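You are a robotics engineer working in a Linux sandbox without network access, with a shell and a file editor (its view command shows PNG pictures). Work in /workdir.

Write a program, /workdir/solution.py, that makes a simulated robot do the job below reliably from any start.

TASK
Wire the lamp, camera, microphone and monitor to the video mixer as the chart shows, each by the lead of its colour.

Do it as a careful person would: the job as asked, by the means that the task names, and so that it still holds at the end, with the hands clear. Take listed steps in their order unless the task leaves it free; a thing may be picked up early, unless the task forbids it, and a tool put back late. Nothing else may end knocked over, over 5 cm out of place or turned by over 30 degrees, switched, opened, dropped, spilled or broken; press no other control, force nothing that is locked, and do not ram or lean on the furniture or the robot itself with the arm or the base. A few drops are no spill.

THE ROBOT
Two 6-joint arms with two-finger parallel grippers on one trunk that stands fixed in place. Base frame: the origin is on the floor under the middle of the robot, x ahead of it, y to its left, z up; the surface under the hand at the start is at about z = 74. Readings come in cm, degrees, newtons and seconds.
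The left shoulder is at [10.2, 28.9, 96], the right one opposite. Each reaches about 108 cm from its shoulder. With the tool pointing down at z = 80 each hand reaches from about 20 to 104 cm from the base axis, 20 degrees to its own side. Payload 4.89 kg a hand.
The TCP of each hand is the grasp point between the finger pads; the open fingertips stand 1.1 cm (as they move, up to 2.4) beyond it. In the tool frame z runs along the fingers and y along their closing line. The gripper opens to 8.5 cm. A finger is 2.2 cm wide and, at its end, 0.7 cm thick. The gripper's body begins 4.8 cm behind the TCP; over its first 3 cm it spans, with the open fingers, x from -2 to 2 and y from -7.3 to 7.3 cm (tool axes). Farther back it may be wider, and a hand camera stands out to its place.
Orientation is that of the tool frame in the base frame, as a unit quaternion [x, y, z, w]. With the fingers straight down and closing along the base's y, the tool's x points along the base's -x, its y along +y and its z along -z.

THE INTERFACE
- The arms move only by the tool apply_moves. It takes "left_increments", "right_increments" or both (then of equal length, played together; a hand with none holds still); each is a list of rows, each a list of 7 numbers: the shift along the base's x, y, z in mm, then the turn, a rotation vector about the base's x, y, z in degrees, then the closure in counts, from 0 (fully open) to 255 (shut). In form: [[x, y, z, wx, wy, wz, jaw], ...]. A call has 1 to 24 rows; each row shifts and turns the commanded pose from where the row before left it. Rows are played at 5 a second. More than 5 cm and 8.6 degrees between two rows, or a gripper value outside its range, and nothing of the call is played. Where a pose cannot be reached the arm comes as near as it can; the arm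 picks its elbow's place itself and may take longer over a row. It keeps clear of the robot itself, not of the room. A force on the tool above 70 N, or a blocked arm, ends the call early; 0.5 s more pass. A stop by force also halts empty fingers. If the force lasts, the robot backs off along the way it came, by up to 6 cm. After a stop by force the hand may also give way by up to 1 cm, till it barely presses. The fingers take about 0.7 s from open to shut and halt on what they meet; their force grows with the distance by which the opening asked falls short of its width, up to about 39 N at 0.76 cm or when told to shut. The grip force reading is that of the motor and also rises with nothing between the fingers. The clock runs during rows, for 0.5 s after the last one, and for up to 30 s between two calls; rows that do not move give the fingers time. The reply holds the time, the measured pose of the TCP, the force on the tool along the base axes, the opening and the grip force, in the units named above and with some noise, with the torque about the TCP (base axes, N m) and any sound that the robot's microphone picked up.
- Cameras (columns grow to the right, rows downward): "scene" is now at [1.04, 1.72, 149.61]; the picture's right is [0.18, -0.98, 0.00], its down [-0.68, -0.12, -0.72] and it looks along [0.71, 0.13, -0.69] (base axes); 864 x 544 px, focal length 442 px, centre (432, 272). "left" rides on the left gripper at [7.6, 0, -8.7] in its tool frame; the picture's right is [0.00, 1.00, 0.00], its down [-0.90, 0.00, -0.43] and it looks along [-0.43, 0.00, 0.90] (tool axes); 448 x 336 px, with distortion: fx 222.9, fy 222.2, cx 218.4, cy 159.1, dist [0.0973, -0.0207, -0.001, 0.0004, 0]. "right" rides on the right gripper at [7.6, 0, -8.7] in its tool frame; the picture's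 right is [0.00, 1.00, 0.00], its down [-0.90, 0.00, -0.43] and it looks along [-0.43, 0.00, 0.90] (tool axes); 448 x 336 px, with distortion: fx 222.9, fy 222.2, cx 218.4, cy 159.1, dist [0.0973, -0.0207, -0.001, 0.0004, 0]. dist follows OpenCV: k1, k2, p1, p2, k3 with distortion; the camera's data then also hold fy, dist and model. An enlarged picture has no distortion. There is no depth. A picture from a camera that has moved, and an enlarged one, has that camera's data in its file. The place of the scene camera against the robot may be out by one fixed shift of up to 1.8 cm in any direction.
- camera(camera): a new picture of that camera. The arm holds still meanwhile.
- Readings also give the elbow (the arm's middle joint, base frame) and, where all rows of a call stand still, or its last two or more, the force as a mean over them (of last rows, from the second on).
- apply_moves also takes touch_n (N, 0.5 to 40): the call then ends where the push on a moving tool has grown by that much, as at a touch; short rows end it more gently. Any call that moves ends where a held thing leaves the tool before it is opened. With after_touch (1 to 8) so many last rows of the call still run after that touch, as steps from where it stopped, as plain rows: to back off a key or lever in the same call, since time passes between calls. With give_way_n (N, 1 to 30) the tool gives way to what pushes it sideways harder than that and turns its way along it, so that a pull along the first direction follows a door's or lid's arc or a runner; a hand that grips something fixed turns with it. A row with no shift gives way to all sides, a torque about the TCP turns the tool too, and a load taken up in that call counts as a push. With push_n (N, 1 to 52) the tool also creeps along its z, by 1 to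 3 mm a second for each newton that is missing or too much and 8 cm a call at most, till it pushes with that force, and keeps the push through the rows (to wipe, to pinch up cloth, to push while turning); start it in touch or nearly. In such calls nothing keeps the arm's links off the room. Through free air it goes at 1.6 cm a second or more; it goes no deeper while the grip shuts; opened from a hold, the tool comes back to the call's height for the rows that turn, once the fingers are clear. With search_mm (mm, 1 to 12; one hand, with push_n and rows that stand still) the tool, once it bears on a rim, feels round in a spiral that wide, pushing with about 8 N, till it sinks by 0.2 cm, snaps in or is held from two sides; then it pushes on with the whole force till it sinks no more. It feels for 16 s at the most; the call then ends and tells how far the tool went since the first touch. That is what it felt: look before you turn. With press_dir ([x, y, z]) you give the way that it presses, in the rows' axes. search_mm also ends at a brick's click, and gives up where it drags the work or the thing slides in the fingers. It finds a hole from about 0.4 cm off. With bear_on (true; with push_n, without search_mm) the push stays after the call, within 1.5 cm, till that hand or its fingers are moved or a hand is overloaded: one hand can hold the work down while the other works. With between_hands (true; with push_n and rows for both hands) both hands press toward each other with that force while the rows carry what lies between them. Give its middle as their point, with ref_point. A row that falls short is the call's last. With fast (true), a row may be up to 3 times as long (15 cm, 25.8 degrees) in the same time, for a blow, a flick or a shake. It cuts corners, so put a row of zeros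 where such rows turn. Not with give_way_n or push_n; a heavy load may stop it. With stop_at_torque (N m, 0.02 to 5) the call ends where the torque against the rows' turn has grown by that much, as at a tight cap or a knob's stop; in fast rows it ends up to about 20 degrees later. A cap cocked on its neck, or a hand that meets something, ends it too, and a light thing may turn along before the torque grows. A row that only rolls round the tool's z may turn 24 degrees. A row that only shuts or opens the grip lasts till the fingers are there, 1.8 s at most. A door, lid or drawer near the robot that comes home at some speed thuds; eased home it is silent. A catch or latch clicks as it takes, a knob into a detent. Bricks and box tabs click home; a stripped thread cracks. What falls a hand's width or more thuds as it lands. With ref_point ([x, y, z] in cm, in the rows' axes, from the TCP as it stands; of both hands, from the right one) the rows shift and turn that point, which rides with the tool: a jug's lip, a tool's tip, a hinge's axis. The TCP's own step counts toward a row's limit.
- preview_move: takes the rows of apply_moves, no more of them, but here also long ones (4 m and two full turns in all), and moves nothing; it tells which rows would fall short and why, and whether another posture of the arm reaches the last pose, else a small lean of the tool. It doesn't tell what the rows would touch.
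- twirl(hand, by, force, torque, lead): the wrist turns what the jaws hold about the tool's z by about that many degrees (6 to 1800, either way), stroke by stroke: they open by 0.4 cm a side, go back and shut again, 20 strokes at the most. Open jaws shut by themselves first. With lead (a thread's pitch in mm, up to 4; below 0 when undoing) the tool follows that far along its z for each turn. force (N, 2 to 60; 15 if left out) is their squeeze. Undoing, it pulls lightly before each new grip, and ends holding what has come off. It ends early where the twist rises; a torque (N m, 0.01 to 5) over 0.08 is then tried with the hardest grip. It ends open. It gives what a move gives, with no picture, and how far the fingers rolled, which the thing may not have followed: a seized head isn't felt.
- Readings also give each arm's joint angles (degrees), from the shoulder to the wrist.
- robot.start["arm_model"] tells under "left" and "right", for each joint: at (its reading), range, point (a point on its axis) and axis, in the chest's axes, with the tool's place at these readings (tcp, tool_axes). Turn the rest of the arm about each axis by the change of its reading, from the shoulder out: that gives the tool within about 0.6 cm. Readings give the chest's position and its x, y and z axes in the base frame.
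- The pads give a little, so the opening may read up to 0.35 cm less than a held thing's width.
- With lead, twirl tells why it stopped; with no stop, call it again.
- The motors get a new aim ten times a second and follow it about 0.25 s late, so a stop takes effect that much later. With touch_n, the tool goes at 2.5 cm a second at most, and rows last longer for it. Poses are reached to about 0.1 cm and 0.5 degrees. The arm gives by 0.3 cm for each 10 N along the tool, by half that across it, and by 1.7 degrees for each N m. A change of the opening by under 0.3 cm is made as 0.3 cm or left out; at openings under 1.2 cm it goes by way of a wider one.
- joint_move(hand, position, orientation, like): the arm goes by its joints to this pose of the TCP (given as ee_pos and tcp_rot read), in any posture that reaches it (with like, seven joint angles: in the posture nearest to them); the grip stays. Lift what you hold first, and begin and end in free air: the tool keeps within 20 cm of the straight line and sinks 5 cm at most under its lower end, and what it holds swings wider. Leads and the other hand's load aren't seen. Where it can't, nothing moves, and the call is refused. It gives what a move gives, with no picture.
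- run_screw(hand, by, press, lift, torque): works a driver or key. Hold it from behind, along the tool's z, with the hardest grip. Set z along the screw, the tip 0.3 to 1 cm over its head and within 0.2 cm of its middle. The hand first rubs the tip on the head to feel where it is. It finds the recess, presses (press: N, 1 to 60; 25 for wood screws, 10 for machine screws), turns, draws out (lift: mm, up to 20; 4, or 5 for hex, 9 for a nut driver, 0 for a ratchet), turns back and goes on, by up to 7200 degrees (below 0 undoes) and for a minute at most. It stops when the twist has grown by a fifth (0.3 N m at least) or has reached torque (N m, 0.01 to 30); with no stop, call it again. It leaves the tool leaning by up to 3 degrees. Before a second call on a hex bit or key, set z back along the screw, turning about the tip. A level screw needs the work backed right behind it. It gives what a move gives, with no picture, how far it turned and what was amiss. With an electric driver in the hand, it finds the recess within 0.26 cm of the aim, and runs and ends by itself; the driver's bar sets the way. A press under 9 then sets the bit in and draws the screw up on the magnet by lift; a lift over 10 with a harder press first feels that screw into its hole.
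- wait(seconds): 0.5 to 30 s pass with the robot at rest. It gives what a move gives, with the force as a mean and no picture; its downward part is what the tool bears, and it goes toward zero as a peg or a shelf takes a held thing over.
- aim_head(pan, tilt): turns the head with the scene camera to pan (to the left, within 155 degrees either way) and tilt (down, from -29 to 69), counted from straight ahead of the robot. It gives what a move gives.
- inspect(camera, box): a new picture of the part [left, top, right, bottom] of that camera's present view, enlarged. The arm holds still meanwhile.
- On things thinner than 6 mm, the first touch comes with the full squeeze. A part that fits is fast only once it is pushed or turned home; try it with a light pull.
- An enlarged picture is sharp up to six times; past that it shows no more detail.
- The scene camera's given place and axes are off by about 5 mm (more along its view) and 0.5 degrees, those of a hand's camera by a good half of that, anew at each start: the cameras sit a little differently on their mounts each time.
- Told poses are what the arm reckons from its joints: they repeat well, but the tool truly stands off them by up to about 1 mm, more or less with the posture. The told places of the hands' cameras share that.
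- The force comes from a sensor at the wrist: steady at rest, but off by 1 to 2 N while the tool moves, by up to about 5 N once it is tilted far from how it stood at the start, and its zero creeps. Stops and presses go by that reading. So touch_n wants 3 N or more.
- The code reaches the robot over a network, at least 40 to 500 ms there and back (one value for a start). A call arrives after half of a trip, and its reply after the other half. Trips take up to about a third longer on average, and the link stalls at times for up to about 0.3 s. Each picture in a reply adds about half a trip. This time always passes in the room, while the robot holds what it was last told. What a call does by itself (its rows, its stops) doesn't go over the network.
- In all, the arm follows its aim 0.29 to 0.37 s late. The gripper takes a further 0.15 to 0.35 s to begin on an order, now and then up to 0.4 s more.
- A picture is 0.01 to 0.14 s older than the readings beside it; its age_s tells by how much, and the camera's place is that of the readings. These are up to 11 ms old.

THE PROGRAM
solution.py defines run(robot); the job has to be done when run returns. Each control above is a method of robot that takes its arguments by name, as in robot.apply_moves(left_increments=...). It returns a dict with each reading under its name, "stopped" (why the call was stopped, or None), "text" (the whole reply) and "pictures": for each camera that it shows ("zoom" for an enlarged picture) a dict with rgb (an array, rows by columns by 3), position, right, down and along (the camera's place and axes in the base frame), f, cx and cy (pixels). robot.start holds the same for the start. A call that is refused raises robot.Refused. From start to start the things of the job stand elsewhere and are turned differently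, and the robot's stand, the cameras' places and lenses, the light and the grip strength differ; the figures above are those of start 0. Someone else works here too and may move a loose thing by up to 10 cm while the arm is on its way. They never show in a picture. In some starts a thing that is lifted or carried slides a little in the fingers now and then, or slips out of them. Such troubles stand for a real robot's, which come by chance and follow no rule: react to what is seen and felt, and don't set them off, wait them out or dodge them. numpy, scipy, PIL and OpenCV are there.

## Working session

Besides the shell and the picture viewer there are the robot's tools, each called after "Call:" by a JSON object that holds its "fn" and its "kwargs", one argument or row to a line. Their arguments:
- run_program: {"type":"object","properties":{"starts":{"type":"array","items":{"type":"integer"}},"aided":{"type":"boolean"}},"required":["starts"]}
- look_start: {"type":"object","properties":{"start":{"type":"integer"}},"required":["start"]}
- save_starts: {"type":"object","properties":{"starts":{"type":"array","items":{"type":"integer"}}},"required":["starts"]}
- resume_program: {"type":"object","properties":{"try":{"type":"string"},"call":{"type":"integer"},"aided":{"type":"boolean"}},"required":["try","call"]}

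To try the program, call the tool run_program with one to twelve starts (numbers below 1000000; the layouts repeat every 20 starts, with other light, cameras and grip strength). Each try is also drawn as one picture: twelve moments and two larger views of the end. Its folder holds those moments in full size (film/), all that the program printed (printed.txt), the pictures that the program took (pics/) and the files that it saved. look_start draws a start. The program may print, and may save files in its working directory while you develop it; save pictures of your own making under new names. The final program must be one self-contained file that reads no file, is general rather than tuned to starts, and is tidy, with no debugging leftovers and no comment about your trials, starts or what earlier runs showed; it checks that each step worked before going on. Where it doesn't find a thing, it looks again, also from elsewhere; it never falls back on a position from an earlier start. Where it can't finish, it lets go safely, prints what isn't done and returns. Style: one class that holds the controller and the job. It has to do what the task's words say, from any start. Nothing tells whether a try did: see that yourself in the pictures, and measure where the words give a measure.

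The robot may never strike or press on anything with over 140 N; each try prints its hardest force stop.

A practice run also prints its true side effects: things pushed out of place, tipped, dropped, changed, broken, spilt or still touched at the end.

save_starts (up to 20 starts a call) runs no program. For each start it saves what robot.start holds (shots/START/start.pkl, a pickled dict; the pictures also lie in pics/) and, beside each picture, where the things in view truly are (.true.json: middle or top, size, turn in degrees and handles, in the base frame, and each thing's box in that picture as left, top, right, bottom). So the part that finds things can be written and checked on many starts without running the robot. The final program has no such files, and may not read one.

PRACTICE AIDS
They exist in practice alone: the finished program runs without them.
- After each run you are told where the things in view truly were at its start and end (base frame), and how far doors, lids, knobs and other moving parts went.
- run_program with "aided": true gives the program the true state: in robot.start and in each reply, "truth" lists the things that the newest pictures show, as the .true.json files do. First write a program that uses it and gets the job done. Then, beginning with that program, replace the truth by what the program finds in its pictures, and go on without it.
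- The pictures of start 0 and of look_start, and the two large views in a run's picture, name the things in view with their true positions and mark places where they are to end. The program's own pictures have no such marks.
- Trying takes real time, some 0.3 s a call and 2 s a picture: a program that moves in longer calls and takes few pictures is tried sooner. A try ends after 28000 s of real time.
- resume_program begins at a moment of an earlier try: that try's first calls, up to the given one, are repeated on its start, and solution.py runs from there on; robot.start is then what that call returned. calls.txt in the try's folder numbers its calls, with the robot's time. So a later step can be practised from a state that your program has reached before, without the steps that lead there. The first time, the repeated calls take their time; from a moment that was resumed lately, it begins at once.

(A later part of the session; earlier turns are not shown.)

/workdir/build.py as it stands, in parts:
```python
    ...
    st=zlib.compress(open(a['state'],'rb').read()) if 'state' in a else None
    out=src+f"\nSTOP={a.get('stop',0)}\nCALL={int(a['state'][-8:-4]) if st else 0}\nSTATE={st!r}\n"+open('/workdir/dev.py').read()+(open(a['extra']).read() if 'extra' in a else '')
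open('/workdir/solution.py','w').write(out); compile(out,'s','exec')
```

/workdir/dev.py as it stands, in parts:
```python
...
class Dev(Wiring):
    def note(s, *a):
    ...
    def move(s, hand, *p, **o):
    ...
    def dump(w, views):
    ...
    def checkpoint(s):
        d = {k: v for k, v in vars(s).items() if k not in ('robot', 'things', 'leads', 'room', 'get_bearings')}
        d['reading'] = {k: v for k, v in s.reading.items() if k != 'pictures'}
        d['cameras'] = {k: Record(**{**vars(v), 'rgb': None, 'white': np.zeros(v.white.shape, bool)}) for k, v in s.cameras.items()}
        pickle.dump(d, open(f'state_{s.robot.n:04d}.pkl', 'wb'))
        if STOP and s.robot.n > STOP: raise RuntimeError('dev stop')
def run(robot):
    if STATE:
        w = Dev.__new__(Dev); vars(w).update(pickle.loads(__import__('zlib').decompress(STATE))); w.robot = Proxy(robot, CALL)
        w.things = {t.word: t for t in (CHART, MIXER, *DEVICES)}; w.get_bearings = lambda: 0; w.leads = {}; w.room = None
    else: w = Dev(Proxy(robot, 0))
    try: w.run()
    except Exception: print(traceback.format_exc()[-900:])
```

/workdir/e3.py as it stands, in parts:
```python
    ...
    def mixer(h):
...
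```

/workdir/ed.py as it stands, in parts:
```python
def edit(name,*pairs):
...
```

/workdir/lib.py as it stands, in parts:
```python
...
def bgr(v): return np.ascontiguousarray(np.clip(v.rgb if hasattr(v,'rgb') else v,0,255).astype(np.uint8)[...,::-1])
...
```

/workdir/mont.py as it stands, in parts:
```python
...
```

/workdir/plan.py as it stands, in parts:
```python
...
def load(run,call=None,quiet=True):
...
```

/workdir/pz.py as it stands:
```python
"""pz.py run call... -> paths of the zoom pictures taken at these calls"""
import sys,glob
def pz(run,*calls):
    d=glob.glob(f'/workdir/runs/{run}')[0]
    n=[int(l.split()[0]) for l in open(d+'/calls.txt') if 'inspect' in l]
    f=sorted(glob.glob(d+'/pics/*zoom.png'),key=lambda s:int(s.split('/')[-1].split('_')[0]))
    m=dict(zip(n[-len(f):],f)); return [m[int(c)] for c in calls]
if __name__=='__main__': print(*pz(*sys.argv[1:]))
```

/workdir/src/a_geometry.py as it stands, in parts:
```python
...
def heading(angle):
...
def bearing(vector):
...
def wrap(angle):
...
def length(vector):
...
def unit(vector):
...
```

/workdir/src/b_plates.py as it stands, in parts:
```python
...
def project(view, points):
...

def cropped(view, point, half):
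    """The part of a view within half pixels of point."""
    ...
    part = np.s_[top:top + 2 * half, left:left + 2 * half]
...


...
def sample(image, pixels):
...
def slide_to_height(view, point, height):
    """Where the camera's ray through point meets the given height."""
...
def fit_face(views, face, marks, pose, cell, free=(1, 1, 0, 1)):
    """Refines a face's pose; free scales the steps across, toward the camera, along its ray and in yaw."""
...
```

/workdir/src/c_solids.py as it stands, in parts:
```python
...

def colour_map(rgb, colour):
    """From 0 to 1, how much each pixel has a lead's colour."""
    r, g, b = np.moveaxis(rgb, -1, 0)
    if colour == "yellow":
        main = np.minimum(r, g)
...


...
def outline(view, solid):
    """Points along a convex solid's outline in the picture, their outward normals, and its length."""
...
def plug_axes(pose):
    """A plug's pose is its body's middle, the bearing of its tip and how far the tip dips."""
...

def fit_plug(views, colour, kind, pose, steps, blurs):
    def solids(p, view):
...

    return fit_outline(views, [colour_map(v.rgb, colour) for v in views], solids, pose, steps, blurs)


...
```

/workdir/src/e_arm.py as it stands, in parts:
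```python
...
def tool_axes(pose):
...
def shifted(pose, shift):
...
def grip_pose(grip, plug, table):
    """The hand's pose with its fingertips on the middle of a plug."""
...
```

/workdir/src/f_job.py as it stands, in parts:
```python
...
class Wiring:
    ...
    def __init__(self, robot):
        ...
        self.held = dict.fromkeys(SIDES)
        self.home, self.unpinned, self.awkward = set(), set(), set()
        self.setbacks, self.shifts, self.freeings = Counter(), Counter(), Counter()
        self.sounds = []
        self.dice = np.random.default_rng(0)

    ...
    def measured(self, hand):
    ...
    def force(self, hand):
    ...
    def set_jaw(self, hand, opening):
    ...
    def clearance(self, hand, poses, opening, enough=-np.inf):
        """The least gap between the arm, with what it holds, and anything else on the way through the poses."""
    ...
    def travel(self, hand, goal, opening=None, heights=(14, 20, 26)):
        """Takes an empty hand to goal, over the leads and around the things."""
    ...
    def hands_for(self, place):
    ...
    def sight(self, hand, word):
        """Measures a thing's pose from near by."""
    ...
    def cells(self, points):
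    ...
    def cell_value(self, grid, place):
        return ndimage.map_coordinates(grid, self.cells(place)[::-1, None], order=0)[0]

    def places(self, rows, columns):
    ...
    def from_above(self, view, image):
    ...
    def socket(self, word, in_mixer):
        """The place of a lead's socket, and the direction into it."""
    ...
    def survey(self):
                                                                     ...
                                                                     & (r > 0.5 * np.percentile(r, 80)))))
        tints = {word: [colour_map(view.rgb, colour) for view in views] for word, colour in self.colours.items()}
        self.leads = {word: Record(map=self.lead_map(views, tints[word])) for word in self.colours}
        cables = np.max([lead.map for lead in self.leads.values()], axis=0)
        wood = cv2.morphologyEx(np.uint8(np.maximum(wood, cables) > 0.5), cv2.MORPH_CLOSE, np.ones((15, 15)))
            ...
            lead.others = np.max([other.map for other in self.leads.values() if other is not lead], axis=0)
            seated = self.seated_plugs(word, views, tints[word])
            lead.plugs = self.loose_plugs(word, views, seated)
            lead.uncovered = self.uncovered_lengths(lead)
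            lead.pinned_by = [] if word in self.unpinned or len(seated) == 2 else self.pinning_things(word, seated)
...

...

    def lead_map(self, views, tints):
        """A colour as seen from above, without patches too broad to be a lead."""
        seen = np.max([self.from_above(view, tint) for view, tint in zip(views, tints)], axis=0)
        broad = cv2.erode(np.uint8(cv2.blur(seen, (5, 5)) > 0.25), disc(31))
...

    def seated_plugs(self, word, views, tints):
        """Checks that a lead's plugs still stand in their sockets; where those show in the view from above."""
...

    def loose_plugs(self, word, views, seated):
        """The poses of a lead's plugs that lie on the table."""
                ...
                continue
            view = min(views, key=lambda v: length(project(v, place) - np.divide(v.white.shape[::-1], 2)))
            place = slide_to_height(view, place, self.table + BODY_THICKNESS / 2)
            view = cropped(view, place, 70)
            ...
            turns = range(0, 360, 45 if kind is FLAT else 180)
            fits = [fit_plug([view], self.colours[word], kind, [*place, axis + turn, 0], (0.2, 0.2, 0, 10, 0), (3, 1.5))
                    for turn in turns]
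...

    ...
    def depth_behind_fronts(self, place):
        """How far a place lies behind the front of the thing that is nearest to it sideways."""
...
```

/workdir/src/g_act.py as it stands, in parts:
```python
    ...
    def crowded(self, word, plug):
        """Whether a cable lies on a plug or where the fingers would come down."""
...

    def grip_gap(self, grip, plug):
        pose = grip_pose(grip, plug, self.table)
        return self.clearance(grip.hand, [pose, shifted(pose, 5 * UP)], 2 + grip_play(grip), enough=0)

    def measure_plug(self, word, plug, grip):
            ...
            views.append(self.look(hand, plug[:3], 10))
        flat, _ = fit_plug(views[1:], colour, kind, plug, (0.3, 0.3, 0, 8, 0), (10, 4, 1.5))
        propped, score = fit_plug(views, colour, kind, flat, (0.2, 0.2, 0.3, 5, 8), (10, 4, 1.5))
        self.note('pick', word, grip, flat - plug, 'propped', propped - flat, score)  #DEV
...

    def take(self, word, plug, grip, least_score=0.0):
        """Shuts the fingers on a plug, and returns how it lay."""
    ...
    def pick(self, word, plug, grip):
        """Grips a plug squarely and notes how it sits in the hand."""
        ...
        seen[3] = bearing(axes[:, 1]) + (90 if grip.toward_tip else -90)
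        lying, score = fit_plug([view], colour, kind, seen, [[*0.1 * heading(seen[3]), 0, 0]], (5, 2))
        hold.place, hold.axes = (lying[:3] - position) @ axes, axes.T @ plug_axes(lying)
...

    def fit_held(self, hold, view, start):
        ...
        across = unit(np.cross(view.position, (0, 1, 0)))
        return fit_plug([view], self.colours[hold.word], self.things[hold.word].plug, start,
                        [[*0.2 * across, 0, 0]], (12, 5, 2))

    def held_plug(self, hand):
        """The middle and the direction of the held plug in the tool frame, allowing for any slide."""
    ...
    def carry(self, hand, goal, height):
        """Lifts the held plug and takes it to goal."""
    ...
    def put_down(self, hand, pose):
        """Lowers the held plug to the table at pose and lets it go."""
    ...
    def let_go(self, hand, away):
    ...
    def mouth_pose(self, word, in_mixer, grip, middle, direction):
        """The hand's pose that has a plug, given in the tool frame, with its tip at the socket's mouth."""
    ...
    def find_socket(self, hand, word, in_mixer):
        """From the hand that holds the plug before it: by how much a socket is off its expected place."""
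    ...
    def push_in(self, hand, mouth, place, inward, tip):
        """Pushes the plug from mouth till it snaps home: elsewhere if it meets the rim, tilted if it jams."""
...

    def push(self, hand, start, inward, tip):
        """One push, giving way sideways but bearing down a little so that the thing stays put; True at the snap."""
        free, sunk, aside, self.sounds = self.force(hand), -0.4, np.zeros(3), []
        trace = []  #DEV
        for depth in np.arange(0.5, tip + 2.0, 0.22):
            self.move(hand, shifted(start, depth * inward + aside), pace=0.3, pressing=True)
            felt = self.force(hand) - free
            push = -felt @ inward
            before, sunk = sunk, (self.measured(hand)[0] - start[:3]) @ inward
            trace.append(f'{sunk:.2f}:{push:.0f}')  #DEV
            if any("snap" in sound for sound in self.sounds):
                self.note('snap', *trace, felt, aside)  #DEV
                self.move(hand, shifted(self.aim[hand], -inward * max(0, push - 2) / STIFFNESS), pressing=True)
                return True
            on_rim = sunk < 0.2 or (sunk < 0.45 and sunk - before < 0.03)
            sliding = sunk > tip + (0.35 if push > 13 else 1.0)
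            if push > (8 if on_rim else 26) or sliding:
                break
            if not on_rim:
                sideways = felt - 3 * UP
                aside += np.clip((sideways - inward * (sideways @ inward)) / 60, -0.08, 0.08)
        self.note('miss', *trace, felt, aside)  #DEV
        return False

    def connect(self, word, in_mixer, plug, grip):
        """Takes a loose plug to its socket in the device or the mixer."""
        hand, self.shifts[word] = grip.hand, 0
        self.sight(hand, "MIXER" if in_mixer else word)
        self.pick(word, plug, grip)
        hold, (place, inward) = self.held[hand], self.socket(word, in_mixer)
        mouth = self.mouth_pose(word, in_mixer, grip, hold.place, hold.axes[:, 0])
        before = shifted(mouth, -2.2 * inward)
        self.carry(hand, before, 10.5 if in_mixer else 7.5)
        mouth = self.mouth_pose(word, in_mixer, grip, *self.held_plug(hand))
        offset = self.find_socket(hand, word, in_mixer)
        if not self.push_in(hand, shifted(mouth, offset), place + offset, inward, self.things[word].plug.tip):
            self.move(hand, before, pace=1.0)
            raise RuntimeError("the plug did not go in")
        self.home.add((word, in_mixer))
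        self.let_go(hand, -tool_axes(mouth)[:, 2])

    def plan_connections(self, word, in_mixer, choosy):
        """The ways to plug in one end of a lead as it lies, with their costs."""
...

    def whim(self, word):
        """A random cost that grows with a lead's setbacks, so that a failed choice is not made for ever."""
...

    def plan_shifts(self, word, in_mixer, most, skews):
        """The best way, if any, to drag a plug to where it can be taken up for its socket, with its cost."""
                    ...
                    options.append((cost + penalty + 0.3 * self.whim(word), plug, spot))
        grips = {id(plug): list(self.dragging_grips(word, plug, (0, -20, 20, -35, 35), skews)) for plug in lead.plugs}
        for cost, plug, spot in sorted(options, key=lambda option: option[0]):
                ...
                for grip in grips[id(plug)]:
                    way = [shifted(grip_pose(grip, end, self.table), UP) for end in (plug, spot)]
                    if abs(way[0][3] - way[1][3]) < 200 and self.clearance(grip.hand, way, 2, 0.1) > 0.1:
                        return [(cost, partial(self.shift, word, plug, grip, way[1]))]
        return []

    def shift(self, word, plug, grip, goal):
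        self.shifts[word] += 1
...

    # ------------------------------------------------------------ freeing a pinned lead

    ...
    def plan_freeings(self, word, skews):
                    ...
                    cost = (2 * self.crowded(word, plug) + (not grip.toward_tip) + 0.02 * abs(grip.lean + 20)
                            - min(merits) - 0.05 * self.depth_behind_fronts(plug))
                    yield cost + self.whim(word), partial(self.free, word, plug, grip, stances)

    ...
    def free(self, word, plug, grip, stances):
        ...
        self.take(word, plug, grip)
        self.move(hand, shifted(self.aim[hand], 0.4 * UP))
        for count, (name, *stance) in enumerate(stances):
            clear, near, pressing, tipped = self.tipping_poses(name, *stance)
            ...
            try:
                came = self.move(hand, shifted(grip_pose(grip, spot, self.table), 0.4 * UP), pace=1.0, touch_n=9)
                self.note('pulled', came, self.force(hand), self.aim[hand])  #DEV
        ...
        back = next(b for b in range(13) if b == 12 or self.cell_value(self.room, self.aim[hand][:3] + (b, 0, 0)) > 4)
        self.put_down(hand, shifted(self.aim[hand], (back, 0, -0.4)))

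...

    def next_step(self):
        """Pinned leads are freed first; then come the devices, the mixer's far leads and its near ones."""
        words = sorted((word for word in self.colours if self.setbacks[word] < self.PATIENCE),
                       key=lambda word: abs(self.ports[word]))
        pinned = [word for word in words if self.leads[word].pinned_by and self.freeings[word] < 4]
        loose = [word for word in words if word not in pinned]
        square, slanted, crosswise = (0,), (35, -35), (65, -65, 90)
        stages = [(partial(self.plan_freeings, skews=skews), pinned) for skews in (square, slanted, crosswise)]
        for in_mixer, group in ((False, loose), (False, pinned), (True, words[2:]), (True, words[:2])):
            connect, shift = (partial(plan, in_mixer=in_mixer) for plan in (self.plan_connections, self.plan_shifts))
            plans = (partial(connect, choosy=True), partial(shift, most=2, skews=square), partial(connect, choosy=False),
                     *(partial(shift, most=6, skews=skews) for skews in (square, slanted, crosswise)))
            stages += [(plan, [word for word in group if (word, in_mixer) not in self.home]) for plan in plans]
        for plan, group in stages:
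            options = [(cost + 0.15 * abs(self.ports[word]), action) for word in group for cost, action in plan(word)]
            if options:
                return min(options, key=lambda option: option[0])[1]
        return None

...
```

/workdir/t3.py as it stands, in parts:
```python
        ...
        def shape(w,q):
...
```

View /workdir/my/a.png

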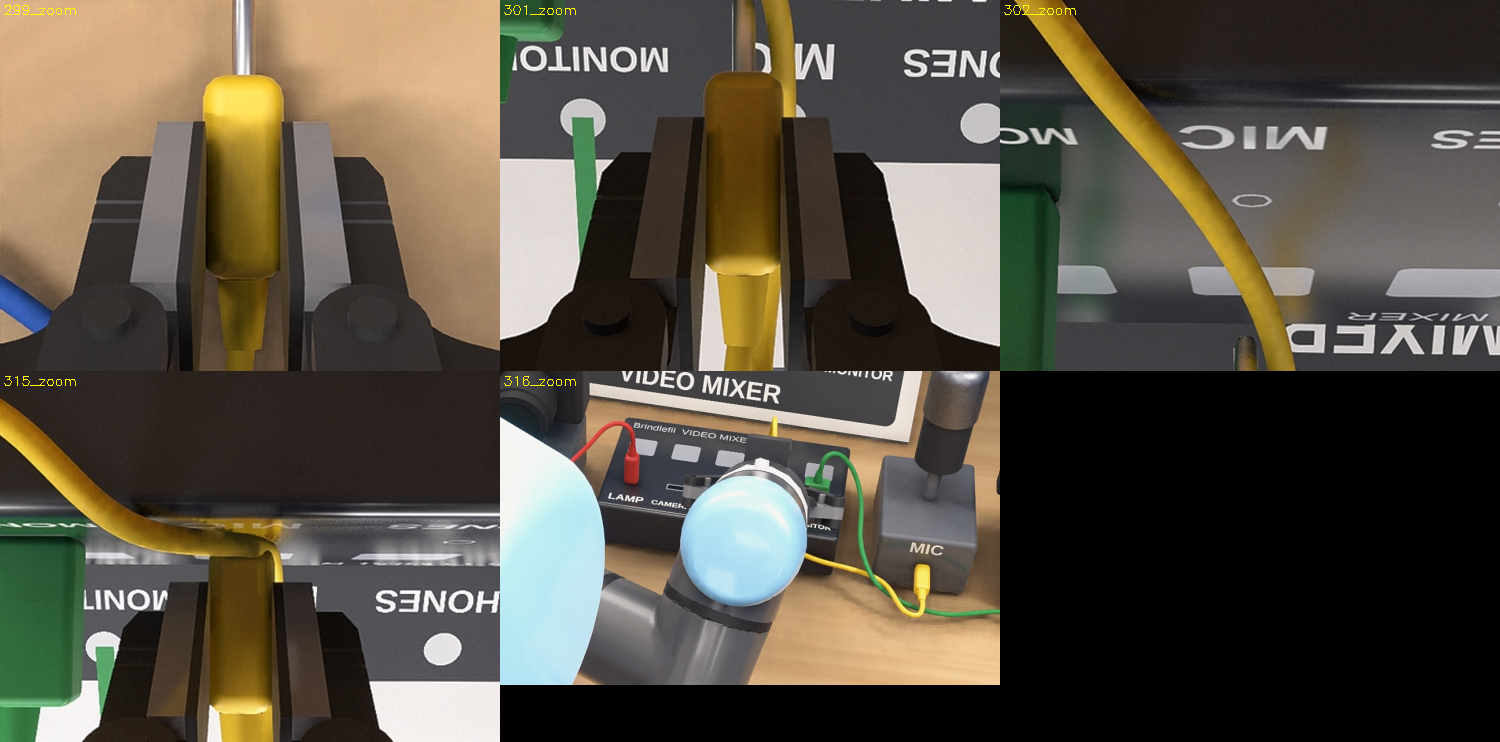

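```bash
cd /workdir && cat > t20.py <<'E'
import glob,re,numpy as np,collections
R=collections.defaultdict(list)
for d in sorted(glob.glob('runs/02[1-5]_*')):
    for l in open(d+'/log.txt'):
        w=l.split()
        if w[2]=='STEP' and w[3]=='connect': k=(w[4],w[5])
        if w[2]=='snap':
            t=[tuple(map(float,x.split(':'))) for x in w if ':' in x]
            tip={'MIC':1.4,'LAMP':1.0}.get(k[0],.9)
            R[(k[0] if k[0] in('MIC','LAMP') else 'FLAT',k[1])].append((round(t[-1][0]-t[-2][0],2),round(t[-1][0]-tip,2),t[-1][1]-t[-2][1],d[5:8]+d[-3:]+':'+w[0]))
for k,v in R.items():
    print(k,len(v)); print('  by jump',sorted(v)[:4]); print('  by depth',sorted(v,key=lambda a:a[1])[:4], 'max',max(a[1] for a in v), 'dF max',sorted(a[2] for a in v)[-4:])
E
python t20.py
```

```text
('MIC', 'False') 25
  by jump [(0.14, 0.32, 2.0, '024327:148'), (0.15, 0.0, 1.0, '025366:121'), (0.19, 0.03, 3.0, '022323:142'), (0.23, 0.15, 1.0, '022327:136')]
  by depth [(0.33, -0.22, -5.0, '025378:190'), (0.36, -0.13, -3.0, '022321:96'), (0.37, -0.07, -6.0, '024357:58'), (0.38, -0.05, -6.0, '024331:107')] max 0.41 dF max [1.0, 1.0, 2.0, 3.0]
('FLAT', 'False') 51
  by jump [(0.03, 0.04, 5.0, '024352:137'), (0.09, -0.06, 4.0, '024331:53'), (0.14, -0.04, 3.0, '025372:195'), (0.16, -0.03, 2.0, '022327:163')]
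  by depth [(0.3, -0.15, -4.0, '024357:108'), (0.38, -0.14, -4.0, '024327:118'), (0.38, -0.06, -4.0, '022321:165'), (0.09, -0.06, 4.0, '024331:53')] max 0.39 dF max [3.0, 3.0, 4.0, 5.0]
('LAMP', 'False') 25
  by jump [(0.17, -0.04, 1.0, '024331:133'), (0.18, 0.07, 3.0, '025362:110'), (0.19, 0.15, 0.0, '025372:142'), (0.27, 0.86, 0.0, '024352:191')]
  by depth [(0.41, -0.1, -6.0, '024327:93'), (0.34, -0.09, -4.0, '022329:118'), (0.3, -0.08, -4.0, '024345:136'), (0.31, -0.08, -6.0, '025379:107')] max 0.86 dF max [0.0, 1.0, 1.0, 3.0]
('FLAT', 'True') 48
  by jump [(0.18, 0.05, 4.0, '025365:189'), (0.2, 0.1, 4.0, '024327:240'), (0.33, 0.05, -2.0, '025378:270'), (0.35, -0.03, 1.0, '025362:216')]
  by depth [(0.41, -0.04, -4.0, '024357:241'), (0.35, -0.03, 1.0, '025362:216'), (0.35, -0.02, -5.0, '022320:273'), (0.43, -0.02, -4.0, '022329:143')] max 0.2 dF max [-1.0, 1.0, 4.0, 4.0]
('LAMP', 'True') 24
  by jump [(0.29, 0.01, 2.0, '022329:179'), (0.38, 0.02, -4.0, '022334:204'), (0.38, 0.04, -4.0, '022327:194'), (0.38, 0.05, -4.0, '024346:433')]
  by depth [(0.42, -0.04, -3.0, '025371:200'), (0.47, -0.03, -4.0, '024345:253'), (0.4, -0.02, -5.0, '022323:213'), (0.4, -0.01, -2.0, '024340:251')] max 0.09 dF max [-2.0, -2.0, -2.0, 2.0]
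('MIC', 'True') 23
  by jump [(0.13, -0.06, 2.0, '025376:273'), (0.34, 0.0, -3.0, '025379:252'), (0.37, 0.02, -3.0, '025372:278'), (0.38, -0.04, -3.0, '022323:294')]
  by depth [(0.42, -0.06, -2.0, '025371:294'), (0.13, -0.06, 2.0, '025376:273'), (0.38, -0.04, -3.0, '022323:294'), (0.42, -0.03, -4.0, '024357:317')] max 0.14 dF max [-2.0, -2.0, -2.0, 2.0]
```

```bash
cd /workdir && python build.py >/dev/null; cat lib.py | head -30; cat > t21.py <<'E'
from plan import *
import multiprocessing as mp
def job(a):
    run,call=a
    try:
        st=pickle.load(open(f'runs/{run}/state_{call:04d}.pkl','rb')); home=set(st['home']); w=load(run,call)
    except Exception as e: return []
    out=[]
    for word,m in home:
        name='MIXER' if m else word; thing=w.things[name]; kind=w.things[word].plug
        place,inward=w.socket(word,m)
        view=min(w.views,key=lambda v: length(project(v,place)-np.divide(v.white.shape[::-1],2)))
        pose,lk=fit_face([view],thing,w.marks[name][::2],w.poses[name],0.1,(1,1,0,0))
        place=place+pose[:3]-w.poses[name][:3]
        p=np.array([*(place-1.5*inward),pose[3],90*m]); v=cropped(view,p[:3],70)
        f,s=fit_plug([v],w.colours[word],kind,p,[[*0.2*inward,0,0]],(3,1.5))
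        pts=np.array(list(product(np.linspace(-1.3,1.3,7),np.linspace(-.42,.42,5)*kind.width,(-.45,.45))))@plug_axes(p).T+p[:3]
        own=sample(colour_map(v.rgb,w.colours[word]),project(v,pts)); oth=np.max([sample(colour_map(v.rgb,c),project(v,pts)) for c in COLOURS if c!=w.colours[word]],axis=0)
        out.append((run,call,word,m,round((p-f)[:3]@inward,2),round(s,2),round(lk,2),round((own>.3).mean(),2),round((np.maximum(own,oth)>.3).mean(),2)))
    return out
if __name__=='__main__':
    jobs=[(d[5:],int(f[-8:-4])) for d in sorted(glob.glob('runs/02[45]_*')) for f in sorted(glob.glob(d+'/state*'))[::-1][:6:2]]
    with mp.Pool(os.cpu_count()) as P: R=sum(P.map(job,jobs),[])
    pickle.dump(R,open('t21.pkl','wb'))
    for m in (False,True):
        for word in ('LAMP','CAMERA','MIC','MONITOR'):
            A=np.array([r[4:] for r in R if r[2:4]==(word,m)]); print(word,m,len(A),'gap',np.percentile(A[:,0],(0,5,50,95,100)),'score',np.percentile(A[:,1],(0,5,50)),'cov',np.percentile(A[:,3],(0,5,50)),np.percentile(A[:,4],(0,5)))
    for r in R:
        if abs(r[4])>.2 or r[-1]<.8: print(r)
E
nproc; time python t21.py
```

```text
import glob,json,pickle,time
exec(compile('\n'.join(open(_f).read() for _f in sorted(glob.glob('/workdir/src/*.py'))),'src','exec'))
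from mont import mont
def V(p):
    if isinstance(p,str):
        f=p.replace('.png',''); p=json.load(open(f+'.json')); p['rgb']=cv2.imread(f+'.png')[...,::-1]
    return make_view(p,p['position'],[p['right'],p['down'],p['along']])
def bgr(v): return np.ascontiguousarray(np.clip(v.rgb if hasattr(v,'rgb') else v,0,255).astype(np.uint8)[...,::-1])
np.set_printoptions(precision=2,suppress=True,linewidth=200)
def datas():
    for f in sorted(glob.glob('runs/01[34]_*/data.pkl')): yield f.split('start')[1][:3],pickle.load(open(f,'rb'))
def toolview(e):
    p=e['pic']; R=Rotation.from_quat(e['rot']).as_matrix()
    return make_view(p,R.T@(np.array(p['position'])-e['pos']),np.array([p['right'],p['down'],p['along']])@R)
def calib(d):
    return {e['hand']:fit_mount(toolview(e),e['width']) for e in d['D'] if e['tag']=='finger'}
def CV(e,C,extra=(0,0,0)):
    p=e['pic']; R=Rotation.from_quat(e['rot']).as_matrix(); T,s,_=C[e['hand']]
    q=T.T@(R.T@(np.array(p['position'])-e['pos'])-s)+extra
    return make_view(p,e['pos']+R@q,np.array([p['right'],p['down'],p['along']])@R@T@R.T)
W=('LAMP','CAMERA','PHONES','MIC','MONITOR'); K=(BARREL,FLAT,JACK,JACK,FLAT)
def mixmarks(up=-2.32,size=1.1,widest=3.52): return tuple(label(w,r,up,size,widest) for w,r in zip(W,PORT_PLACES))+tuple(socket_mark(k,r) for k,r in zip(K,PORT_PLACES))
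2
LAMP False 54 gap [-0.15 -0.08  0.01  0.1   0.12] score [0.16 0.4  0.56] cov [0.8  0.94 0.99] [0.8  0.94]
CAMERA False 51 gap [-0.85 -0.15 -0.08 -0.01  0.24] score [0.   0.14 0.51] cov [0.  0.8 1. ] [0.   0.94]
MIC False 54 gap [-0.14 -0.11 -0.01  0.19  0.35] score [0.32 0.37 0.51] cov [0.81 0.89 0.99] [0.93 0.95]
MONITOR False 54 gap [-0.16 -0.12 -0.07 -0.    0.05] score [0.34 0.41 0.55] cov [0.97 0.99 1.  ] [0.97 0.99]
LAMP True 38 gap [-0.1  -0.07 -0.01  0.05  0.11] score [0.4  0.46 0.61] cov [0.59 0.8  0.97] [0.87 0.92]
CAMERA True 21 gap [-0.1  -0.1  -0.05  0.04  0.04] score [0.26 0.3  0.52] cov [0.76 0.99 1.  ] [0.91 0.99]
MIC True 22 gap [-0.08 -0.07 -0.03  0.07  0.27] score [0.39 0.51 0.57] cov [0.96 0.96 0.98] [0.96 0.96]
MONITOR True 41 gap [-0.1  -0.09 -0.05  0.06  0.11] score [0.28 0.39 0.54] cov [0.79 0.83 1.  ] [1. 1.]
('024_start352', 334, 'CAMERA', False, np.float64(0.0), np.float64(0.0), np.float64(0.95), np.float64(0.0), np.float64(0.0))
('024_start352', 290, 'CAMERA', False, np.float64(0.24), np.float64(0.49), np.float64(0.95), np.float64(1.0), np.float64(1.0))
('025_start372', 352, 'CAMERA', False, np.float64(-0.85), np.float64(0.1), np.float64(0.88), np.float64(0.5), np.float64(0.5))
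('025_start372', 352, 'MIC', False, np.float64(0.35), np.float64(0.46), np.float64(0.79), np.float64(0.91), np.float64(0.99))
('025_start372', 308, 'MIC', False, np.float64(0.35), np.float64(0.46), np.float64(0.79), np.float64(0.91), np.float64(0.99))
('025_start376', 302, 'MIC', True, np.float64(0.27), np.float64(0.39), np.float64(0.81), np.float64(0.97), np.float64(0.97))
('025_start379', 189, 'MIC', False, np.float64(0.29), np.float64(0.49), np.float64(0.91), np.float64(0.93), np.float64(0.99))
real	0m56.028s
user	1m40.936s
sys	0m1.471s
```

```bash
cd /workdir && cat > t22.py <<'E'
from plan import *
R=pickle.load(open('t21.pkl','rb')); ims=[]
for r in sorted(R,key=lambda r:-r[4])[:10]:
    run,call,word,m=r[:4]; w=load(run,call); kind=w.things[word].plug; name='MIXER' if m else word
    place,inward=w.socket(word,m); view=min(w.views,key=lambda v: length(project(v,place)-np.divide(v.white.shape[::-1],2)))
    pose,lk=fit_face([view],w.things[name],w.marks[name][::2],w.poses[name],0.1,(1,1,0,0)); place=place+pose[:3]-w.poses[name][:3]
    p=np.array([*(place-1.5*inward),pose[3],90*m]); v=cropped(view,p[:3],40)
    im=cv2.resize(bgr(v),None,fx=4,fy=4,interpolation=cv2.INTER_CUBIC)
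    for s in kind.solids[:2]:
        for q in outline(v,s@plug_axes(p).T+p[:3])[0][::3]: cv2.circle(im,tuple(((q+.5)*4-.5).round().astype(int)),1,(255,0,255),-1)
    cv2.putText(im,f'{run[-3:]} {call} {r[4]}',(5,20),0,.6,(255,255,255),1); ims.append(im)
cv2.imwrite('my/a.png',np.vstack([np.hstack(ims[:5]),np.hstack(ims[5:])]))
E
python t22.py; grep -A12 "STEP connect MIC False" runs/025_start372/log.txt | grep -E "snap|miss" | cut -c1-200
```

```text
115 t259 snap 0.41:3 0.55:5 0.82:2 0.96:7 1.05:10 1.14:14 1.53:8 [-8.4 0.4 2.1] [0 -0 -0.12]
```

View /workdir/my/a.png

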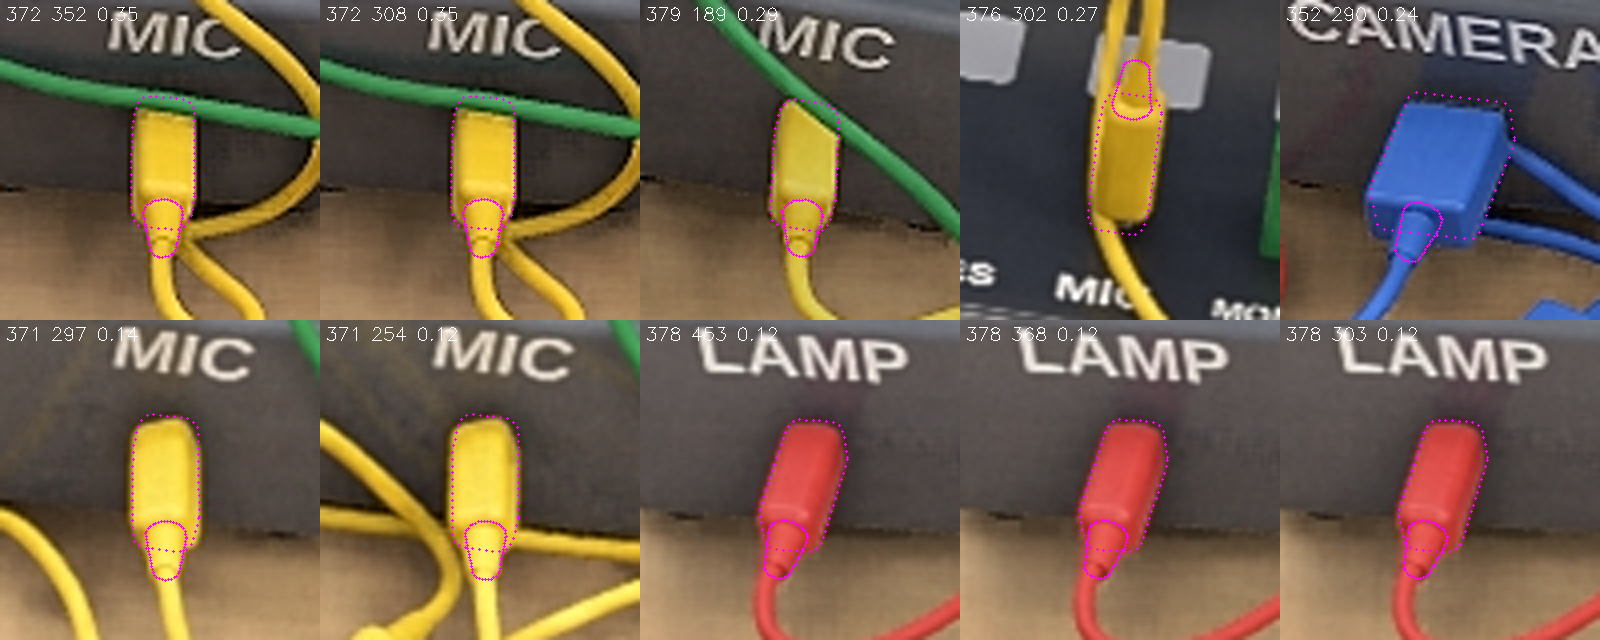

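```bash
cd /workdir && cat ed.py && cat > e1.py <<'E'
from ed import edit
edit('f_job',
("""        self.home, self.unpinned, self.awkward = set(), set(), set()
        self.setbacks, self.shifts, self.freeings = Counter(), Counter(), Counter()
""","""        self.home, self.unpinned, self.awkward = {}, set(), set()
        self.setbacks, self.shifts, self.tugs, self.freeings = Counter(), Counter(), Counter(), Counter()
"""),
("""        return ndimage.map_coordinates(grid, self.cells(place)[::-1, None], order=0)[0]
""","""        return ndimage.map_coordinates(grid, self.cells(place).T[::-1, None], order=0)[0]
"""),
("""            seated = self.seated_plugs(word, views, tints[word])
            lead.plugs = self.loose_plugs(word, views, seated)
""","""            lead.clear = ndimage.distance_transform_edt(lead.others < 0.4) * self.GRID_CELL
            seated = self.seated_plugs(word, views)
            lead.plugs = self.loose_plugs(word, views, seated)
"""),
("""        tints = {word: [colour_map(view.rgb, colour) for view in views] for word, colour in self.colours.items()}
        self.leads = {word: Record(map=self.lead_map(views, tints[word])) for word in self.colours}
""","""        self.leads = {word: Record(map=self.lead_map(views, colour)) for word, colour in self.colours.items()}
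"""),
("    def lead_map(self, views, tints):","    def lead_map(self, views, colour):"),
("self.from_above(view, tint) for view, tint in zip(views, tints)]","self.from_above(view, colour_map(view.rgb, colour)) for view in views]"),
("    def seated_plugs(self","    def loose_plugs(self",'''    def seated_plugs(self, word, views):
        """Checks that a lead's plugs still stand in their sockets; where those show in the view from above."""
        seated = []
        for in_mixer in (False, True):
            if seat := self.home.get((word, in_mixer)):
                place, inward = self.socket(word, in_mixer)
                seat.gap = self.seated_gap(word, in_mixer, most_central(views, place))
                if seat.gap is None:
                    del self.home[word, in_mixer]
                else:
                    seated.append(slide_to_height(views[0], place - inward * BODY_LENGTH / 2, self.table + 0.3))
        return seated

    def seated_gap(self, word, in_mixer, view):
        """By how much a plug stands proud of its socket, or None if it is gone. Other cables may hide its edges."""
        name, kind, colour = "MIXER" if in_mixer else word, self.things[word].plug, self.colours[word]
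        face, _ = fit_face([view], self.things[name], self.marks[name][::2], self.poses[name], 0.1, (1, 1, 0, 0))
        place, inward = self.socket(word, in_mixer)
        place += np.clip((face - self.poses[name])[:3], -0.4, 0.4)
        home = np.array([*(place - inward * BODY_LENGTH / 2), face[3], 90 * in_mixer])
        view = cropped(view, home[:3], 70)
        gaps = []
        for colours in ((colour,), COLOURS):
            fits = [fit_plug([view], colours, kind, shifted(home, -gap * inward), [[*0.2 * inward, 0, 0]], (3, 1.5))
                    for gap in (0, 0.6)]
            gaps.append((home - max(fits, key=lambda fit: fit[1])[0])[:3] @ inward)
        gap = np.clip(min(gaps), 0, kind.tip)
        inside = np.array(list(product(np.linspace(-1.3, 1.3, 7), np.linspace(-0.42, 0.42, 5) * kind.width, (-0.45, 0.45))))
        pixels = project(view, home[:3] - gap * inward + inside @ plug_axes(home).T)
        own, covered = (np.mean(sample(colour_map(view.rgb, *colours), pixels) > 0.3) for colours in ((colour,), COLOURS))
        if gap > 0.15 or own < 0.7: self.note('seated?', word, in_mixer, gaps, own, covered)  #DEV
        return gap if own > 0.35 and covered > 0.68 else None

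    def loose_plugs(self'''),
("""            view = min(views, key=lambda v: length(project(v, place) - np.divide(v.white.shape[::-1], 2)))
""","""            view = most_central(views, place)
"""),
("fit_plug([view], self.colours[word], kind, [*place","fit_plug([view], [self.colours[word]], kind, [*place"),
)
edit('b_plates',("def cropped(",'''def most_central(views, point):
    return min(views, key=lambda view: length(project(view, point) - np.divide(view.white.shape[::-1], 2)))


def cropped('''))
edit('c_solids',('''def colour_map(rgb, colour):
    """From 0 to 1, how much each pixel has a lead's colour."""
''','''def colour_map(rgb, colour, *more):
    """From 0 to 1, how much each pixel has a lead's colour, or one of several."""
    if more:
        return np.maximum(colour_map(rgb, colour), colour_map(rgb, *more))
'''),("def fit_plug(views, colour,","def fit_plug(views, colours,"),("colour_map(v.rgb, colour) for v","colour_map(v.rgb, *colours) for v"))
edit('g_act',
("fit_plug(views[1:], colour,","fit_plug(views[1:], [colour],"),("fit_plug(views, colour,","fit_plug(views, [colour],"),("fit_plug([view], colour,","fit_plug([view], [colour],"),
("fit_plug([view], self.colours[hold.word],","fit_plug([view], [self.colours[hold.word]],"),
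("    def push(self","    def plan_connections(",'''    def push(self, hand, start, inward, tip):
        """One push, giving way sideways but bearing down a little so that the thing stays put; True at the snap."""
        free, depths, aside, self.sounds = self.force(hand), [-0.4], np.zeros(3), []
        trace = []  #DEV
        for depth in np.arange(0.5, tip + 2.0, 0.22):
            self.move(hand, shifted(start, depth * inward + aside), pace=0.3, pressing=True)
            felt = self.force(hand) - free
            push, sunk = -felt @ inward, (self.measured(hand)[0] - start[:3]) @ inward
            depths.append(sunk)
            trace.append(f'{sunk:.2f}:{push:.0f}')  #DEV
            if any("snap" in sound for sound in self.sounds):
                self.note('snap', *trace, felt, aside)  #DEV
                if inward[2] and np.diff(depths)[-2:].max() < 0.22:
                    return False
                self.move(hand, shifted(self.aim[hand], -inward * max(0, push - 2) / STIFFNESS), pressing=True)
                return True
            on_rim = sunk < 0.2 or (sunk < 0.45 and sunk - depths[-2] < 0.03)
            sliding = sunk > tip + (0.35 if push > 13 else 1.0)
            if push > (8 if on_rim else 26) or sliding:
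                break
            if not on_rim:
                sideways = felt - 3 * UP
                aside += np.clip((sideways - inward * (sideways @ inward)) / 60, -0.08, 0.08)
        self.note('miss', *trace, felt, aside)  #DEV
        return False

    def connect(self, word, in_mixer, plug, grip):
        """Takes a loose plug to its socket in the device or the mixer."""
        hand, self.shifts[word] = grip.hand, 0
        self.sight(hand, "MIXER" if in_mixer else word)
        self.pick(word, plug, grip)
        hold, (place, inward) = self.held[hand], self.socket(word, in_mixer)
        mouth = self.mouth_pose(word, in_mixer, grip, hold.place, hold.axes[:, 0])
        before = shifted(mouth, -2.2 * inward)
        self.carry(hand, before, 10.5 if in_mixer else 7.5)
        mouth = self.mouth_pose(word, in_mixer, grip, *self.held_plug(hand))
        offset = self.find_socket(hand, word, in_mixer)
        if not self.push_in(hand, shifted(mouth, offset), place + offset, inward, self.things[word].plug.tip):
            self.move(hand, before, pace=1.0)
            raise RuntimeError("the plug did not go in")
        self.home[word, in_mixer] = Record(grip=grip, hold=hold, gap=0.0, presses=0)
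        self.let_go(hand, -tool_axes(mouth)[:, 2])

    def press_home(self, word, in_mixer):
        """Grips a plug that stands proud of its socket and pushes it in again."""
        seat, kind = self.home[word, in_mixer], self.things[word].plug
        hand = seat.grip.hand
        seat.presses += 1
        self.sight(hand, "MIXER" if in_mixer else word)
        inward = self.socket(word, in_mixer)[1]
        mouth = self.mouth_pose(word, in_mixer, seat.grip, seat.hold.place, seat.hold.axes[:, 0])
        pose, away = shifted(mouth, (kind.tip - seat.gap) * inward), -tool_axes(mouth)[:, 2]
        self.travel(hand, shifted(pose, 5 * away), kind.width + 1.2)
        try:
            if self.move(hand, pose, pace=0.5, rest=1, touch_n=4) and self.set_jaw(hand, 0) > kind.width - 0.3:
                free = self.force(hand)
                for depth in np.arange(0.3, seat.gap + 1.0, 0.2):
                    self.move(hand, shifted(pose, depth * inward), pace=0.3, pressing=True)
                    self.note('press', depth, self.force(hand) - free, (self.measured(hand)[0] - pose[:3]) @ inward)  #DEV
                    if (free - self.force(hand)) @ inward > (18 if in_mixer else 14):
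                        break
                self.move(hand, shifted(self.aim[hand], -0.35 * inward), pressing=True)
        finally:
            self.let_go(hand, away)

    def plan_connections('''),
("    def plan_shifts(self","        grips = {id(plug)",'''    def within_span(self, word, place, spare=0.0):
        """Whether a place is near enough to where a lead is plugged in."""
        return all(length(place[:3] - self.socket(word, in_mixer)[0]) < self.LEAD_SPAN - spare
                   for in_mixer in (False, True) if (word, in_mixer) in self.home)

    def littered(self, word, start, goal):
        """For what length other leads lie in the way of something dragged from start to goal."""
        line = np.linspace(start[:3], goal[:3], 20)
        return np.mean(self.cell_value(self.leads[word].clear, line) < 2) * length(goal[:3] - start[:3])

    def plan_shifts(self, word, in_mixer, most, skews):
        """The best way, if any, to drag a plug to where it can be taken up for its socket, with its cost."""
        if self.shifts[word] >= most:
            return []
        lead, options = self.leads[word], []
        for plug in lead.plugs:
            penalty = 3 * self.crowded(word, plug) + self.whim(word)
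            for distance, direction in product((5, 8, 11, 14, 18, 23), range(80, 281, 20)):
                spot = np.array([*(plug[:3] + distance * heading(direction)), direction, 0])
                room, gap = self.cell_value(self.room, spot), self.cell_value(lead.clear, spot)
                if room > 4 and self.within_span(word, spot):
                    cost = (0.05 * distance + abs(direction - 180) / 60 + abs(wrap(direction - plug[3])) / 80
                            - min(gap, 4.5) - 0.4 * min(room, 7) + 0.25 * max(self.depth_behind_fronts(spot), -18)
                            + 0.1 * self.littered(word, plug, spot))
                    options.append((cost + penalty + 0.3 * self.whim(word), plug, spot))
        grips = {id(plug)'''),
("""                    way = [shifted(grip_pose(grip, end, self.table), UP) for end in (plug, spot)]
                    if abs(way[0][3] - way[1][3]) < 200 and self.clearance(grip.hand, way, 2, 0.1) > 0.1:
                        return [(cost, partial(self.shift, word, plug, grip, way[1]))]
""","""                    start, goal = (grip_pose(grip, end, self.table) for end in (plug, spot))
                    if self.can_drag(grip.hand, start, goal):
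                        return [(cost, partial(self.shift, word, plug, grip, goal))]
"""),
("    def shift(self","    # ------------------------------------------------------------ freeing",'''    def can_drag(self, hand, start, goal):
        way = [shifted(pose, self.DRAG_LIFT * UP) for pose in (start, goal)]
        return abs(start[3] - goal[3]) < 200 and self.clearance(hand, [*way, goal], 2, 0.1) > 0.1

    def drag(self, hand, goal):
        """Draws what the hand holds to goal, just over the other leads, or as far as it follows lightly."""
        self.move(hand, shifted(self.aim[hand], self.DRAG_LIFT * UP), pace=1.0)
        self.move(hand, shifted(goal, self.DRAG_LIFT * UP), pace=1.5, touch_n=4.5)
        self.put_down(hand, shifted(self.aim[hand], UP * (goal[2] - self.aim[hand][2])))

    def shift(self, word, plug, grip, goal):
        self.shifts[word] += 1
        self.take(word, plug, grip)
        self.drag(grip.hand, goal)
        self.awkward.discard(word)

    def stranded(self, plug):
        """Whether a plug lies at the table's edge or hangs over it."""
        return self.cell_value(self.room, plug) < 1.5 and self.depth_behind_fronts(plug) < -6

    def cable_holds(self, word):
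        """Places, with the cable's bearing there, where a lead's cable runs straight and by itself."""
        lead = self.leads[word]
        own, every = (self.places(*np.nonzero(seen > 0.5)) for seen in (lead.map, np.maximum(lead.map, lead.others)))
        for place in own[self.cell_value(self.room, own) > 2.5][::25]:
            near = every[length(every - place) < 2.4]
            if len(near) > 60:
                spreads, ways = np.linalg.eigh(np.cov(near.T))
                if spreads[0] < 0.33 ** 2 and spreads[1] > 1.2 ** 2:
                    yield np.array([*near.mean(axis=0), self.table + 0.3, (bearing(ways[:, 1]) + 90) % 180 - 90, 0])

    def plan_tugs(self, word, **_):
        """The best way, if any, to fetch a stranded, hidden or hemmed in plug by its cable, with its cost."""
        lead, options = self.leads[word], []
        ends = lead.plugs or [np.append(place, self.table) for place in self.places(*np.nonzero(lead.map > 0.5))[::10]
                              if not self.within_span(word, np.append(place, self.table), self.LEAD_SPAN - 8)
                              or not any(end[0] == word for end in self.home)]
        if self.tugs[word] >= 4 or not ends:
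            return []
        end = min(ends, key=lambda place: self.cell_value(self.room, place))[:3]
        for hold, distance, turn in product(self.cable_holds(word), (6, 9, 12, 16), range(-75, 76, 25)):
            slack = length(hold[:3] - end)
            spot = shifted(hold, distance * heading(bearing(hold[:3] - end) + turn))
            trailing = spot[:3] - (slack + 2) * unit(spot[:3] - end)
            if self.cell_value(self.room, spot) > 4 and self.within_span(word, spot, slack):
                cost = (0.2 * slack + 0.05 * distance + 0.01 * abs(turn) + 0.1 * self.littered(word, hold, spot)
                        - min(self.cell_value(self.room, trailing), 6))
                options.append((cost + 0.3 * self.whim(word), hold, spot))
        for cost, hold, spot in sorted(options, key=lambda option: option[0]):
            for hand, lean in product(self.hands_for(hold), (0, 20, -20)):
                grip = Grip(hand, False, lean, 0.1)
                start, goal = (grip_pose(grip, place, self.table) for place in (hold, spot))
                if self.grip_gap(grip, hold) > 0.5 and self.can_drag(hand, start, goal):
                    return [(cost, partial(self.tug, word, hand, start, goal))]
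        return []

    def tug(self, word, hand, start, goal):
        self.tugs[word] += 1
        self.travel(hand, shifted(start, 4 * UP), 2.8)
        self.held[hand] = Record(word=word, taken_at=start, place=np.zeros(3), axes=np.eye(3))
        self.move(hand, start, pace=0.5, rest=1, touch_n=12)
        if self.set_jaw(hand, 0) < 0.15:
            raise RuntimeError(f"the fingers missed the {self.colours[word]} cable")
        self.note('cable', self.reading[hand + "_grip_width"])  #DEV
        self.drag(hand, goal)
        self.shifts[word] = 0

    # ------------------------------------------------------------ freeing'''),
("""                            - min(merits) - 0.05 * self.depth_behind_fronts(plug))""","""                            - min(merits) - 0.05 * self.depth_behind_fronts(plug) + 0.4 * self.littered(word, pose, goal))"""),
("""        self.move(hand, shifted(self.aim[hand], 0.4 * UP))
        for count""","""        lift = self.DRAG_LIFT if self.littered(word, shifted(plug, (-2, 0, 0)), shifted(plug, (-22, 0, 0))) else 0.4
        self.move(hand, shifted(self.aim[hand], lift * UP), pace=1.0)
        for count"""),
("shifted(grip_pose(grip, spot, self.table), 0.4 * UP), pace=1.0","shifted(grip_pose(grip, spot, self.table), lift * UP), pace=1.0"),
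("(back, 0, -0.4)))","(back, 0, -lift)))"),
("    def next_step(self):","        for plan, group in stages:",'''    def next_step(self):
        """Loosened, stranded and pinned plugs come first; then the devices, the mixer's far leads and its near ones."""
        for (word, in_mixer), seat in self.home.items():
            if seat.gap > 0.2 and seat.presses < 2:
                return partial(self.press_home, word, in_mixer)
        words = sorted((word for word in self.colours if self.setbacks[word] < self.PATIENCE),
                       key=lambda word: abs(self.ports[word]))
        pinned = [word for word in words if self.leads[word].pinned_by and self.freeings[word] < 4]
        loose = [word for word in words if word not in pinned]
        square, slanted, crosswise = (0,), (35, -35), (65, -65, 90)
        stages = [(self.plan_tugs, [word for word in words if any(map(self.stranded, self.leads[word].plugs))])]
        stages += [(partial(self.plan_freeings, skews=skews), pinned) for skews in (square, slanted, crosswise)]
        for in_mixer, group in ((False, loose), (False, pinned), (True, words[2:]), (True, words[:2])):
            connect, shift = (partial(plan, in_mixer=in_mixer) for plan in (self.plan_connections, self.plan_shifts))
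            plans = (partial(connect, choosy=True), partial(shift, most=2, skews=square), partial(connect, choosy=False),
                     *(partial(shift, most=6, skews=skews) for skews in (square, slanted, crosswise)), self.plan_tugs)
            stages += [(plan, [word for word in group if (word, in_mixer) not in self.home]) for plan in plans]
        for plan, group in stages:'''),
("""    def grip_gap(self, grip, plug):
""","""    def grip_gap(self, grip, plug):
        if self.stranded(plug):
            return -np.inf
"""),
("def plan_tugs(self, word, **_):","def plan_tugs(self, word):"),
)
E
python e1.py && sed -i 's/w.freeings=Counter(); vars(w).update(pickle.load(open(f,.rb.)));/w.freeings=Counter(); w.tugs=Counter(); vars(w).update(pickle.load(open(f,"rb"))); w.home=w.home if isinstance(w.home,dict) else {k:Record(gap=0,presses=9) for k in w.home};/' plan.py && python - <<'E'
s=open('/workdir/dev.py').read()
s=s.replace("w.leads = {}; w.room = None","w.leads = {}; w.room = None; vars(w).setdefault('tugs', Counter()); w.home = w.home if isinstance(w.home, dict) else {k: Record(gap=0, presses=9) for k in w.home}\n        for r in w.home.values():\n            if hasattr(r, 'grip'): r.grip = Grip(*r.grip)")
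s=s.replace("        pickle.dump(d,","        d['home'] = {k: Record(**{a: tuple(b) if a == 'grip' else b for a, b in vars(v).items()}) for k, v in s.home.items()}\n        pickle.dump(d,")
open('/workdir/dev.py','w').write(s)
E
python plan.py 025_start366 025_start366:58 025_start372:352 025_start376:302 024_start352:290
```

```text
def edit(name,*pairs):
    p='/workdir/src/'+name+'.py'; s=open(p).read()
    for pr in pairs:
        if len(pr)==2:
            assert s.count(pr[0])>=1,(name,pr[0]); s=s.replace(*pr)
        else:
            i=s.index(pr[0]); j=s.index(pr[1],i) if pr[1] else len(s); s=s[:i]+pr[2]+s[j:]
    open(p,'w').write(s)Traceback (most recent call last):
  File "/workdir/plan.py", line 1, in <module>
    from lib import *
  File "/workdir/lib.py", line 2, in <module>
    exec(compile('\n'.join(open(_f).read() for _f in sorted(glob.glob('/workdir/src/*.py'))),'src','exec'))
         ~~~~~~~^^^^^^^^^^^^^^^^^^^^^^^^^^^^^^^^^^^^^^^^^^^^^^^^^^^^^^^^^^^^^^^^^^^^^^^^^^^^^^^^^^^^^^^^^^
  File "src", line 964
    def loose_plugs(self    def loose_plugs(self, word, views, seated):
                            ^^^
SyntaxError: invalid syntax
```

```bash
cd /workdir && python - <<'E'
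from ed import edit
edit('f_job',("    def loose_plugs(self    def","    def"))
edit('g_act',("    def plan_connections(    def","    def"),("        grips = {id(plug)        grips","        grips"),("    # ------------------------------------------------------------ freeing    #","    #"),("        for plan, group in stages:        for","        for"))
E
python plan.py 025_start366 025_start366:58 025_start372:352 025_start376:302 024_start352:290; cat > t21.py <<'E'
from plan import *
import multiprocessing as mp
def job(a):
    run,call=a
    try: st=pickle.load(open(f'runs/{run}/state_{call:04d}.pkl','rb')); home=set(st['home']); w=load(run,call)
    except IndexError as e: return []
    return [(run,call,*k,round(float(w.home[k].gap),2) if k in w.home else 9) for k in home]
if __name__=='__main__':
    jobs=[(d[5:],int(f[-8:-4])) for d in sorted(glob.glob('runs/02[45]_*')) for f in sorted(glob.glob(d+'/state*'))[::-1][:6:2]]
    with mp.Pool(2) as P: R=sum(P.map(job,jobs),[])
    print(len(R),[r for r in R if r[4]>.11])
E
python t21.py
```

```text
025_start366 1.3 free (MIC, [64.78 -2.01 74.63 177.56 0], <right True -20 0.20 0 0>, ((MIXER, 0, 20))) [] [('MIC', ['MIXER'])]
335 [('024_start352', 334, 'CAMERA', False, 9), ('024_start352', 290, 'CAMERA', False, 0.24), ('025_start371', 297, 'MIC', False, 0.14), ('025_start371', 254, 'MIC', False, 0.12), ('025_start372', 352, 'CAMERA', False, 9), ('025_start376', 302, 'MIC', True, 0.27), ('025_start378', 453, 'LAMP', False, 0.12), ('025_start378', 368, 'LAMP', False, 0.12), ('025_start378', 303, 'LAMP', False, 0.12), ('025_start379', 189, 'MIC', False, 0.12)]Traceback (most recent call last):
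  File "/workdir/plan.py", line 15, in <module>
    w=load(*a.split(':')); t=time.time(); s=w.next_step()
                                            ~~~~~~~~~~~^^
  File "src", line 1487, in next_step
  File "src", line 1381, in plan_tugs
  File "src", line 1330, in can_drag
AttributeError: 'Wiring' object has no attribute 'DRAG_LIFT'
```

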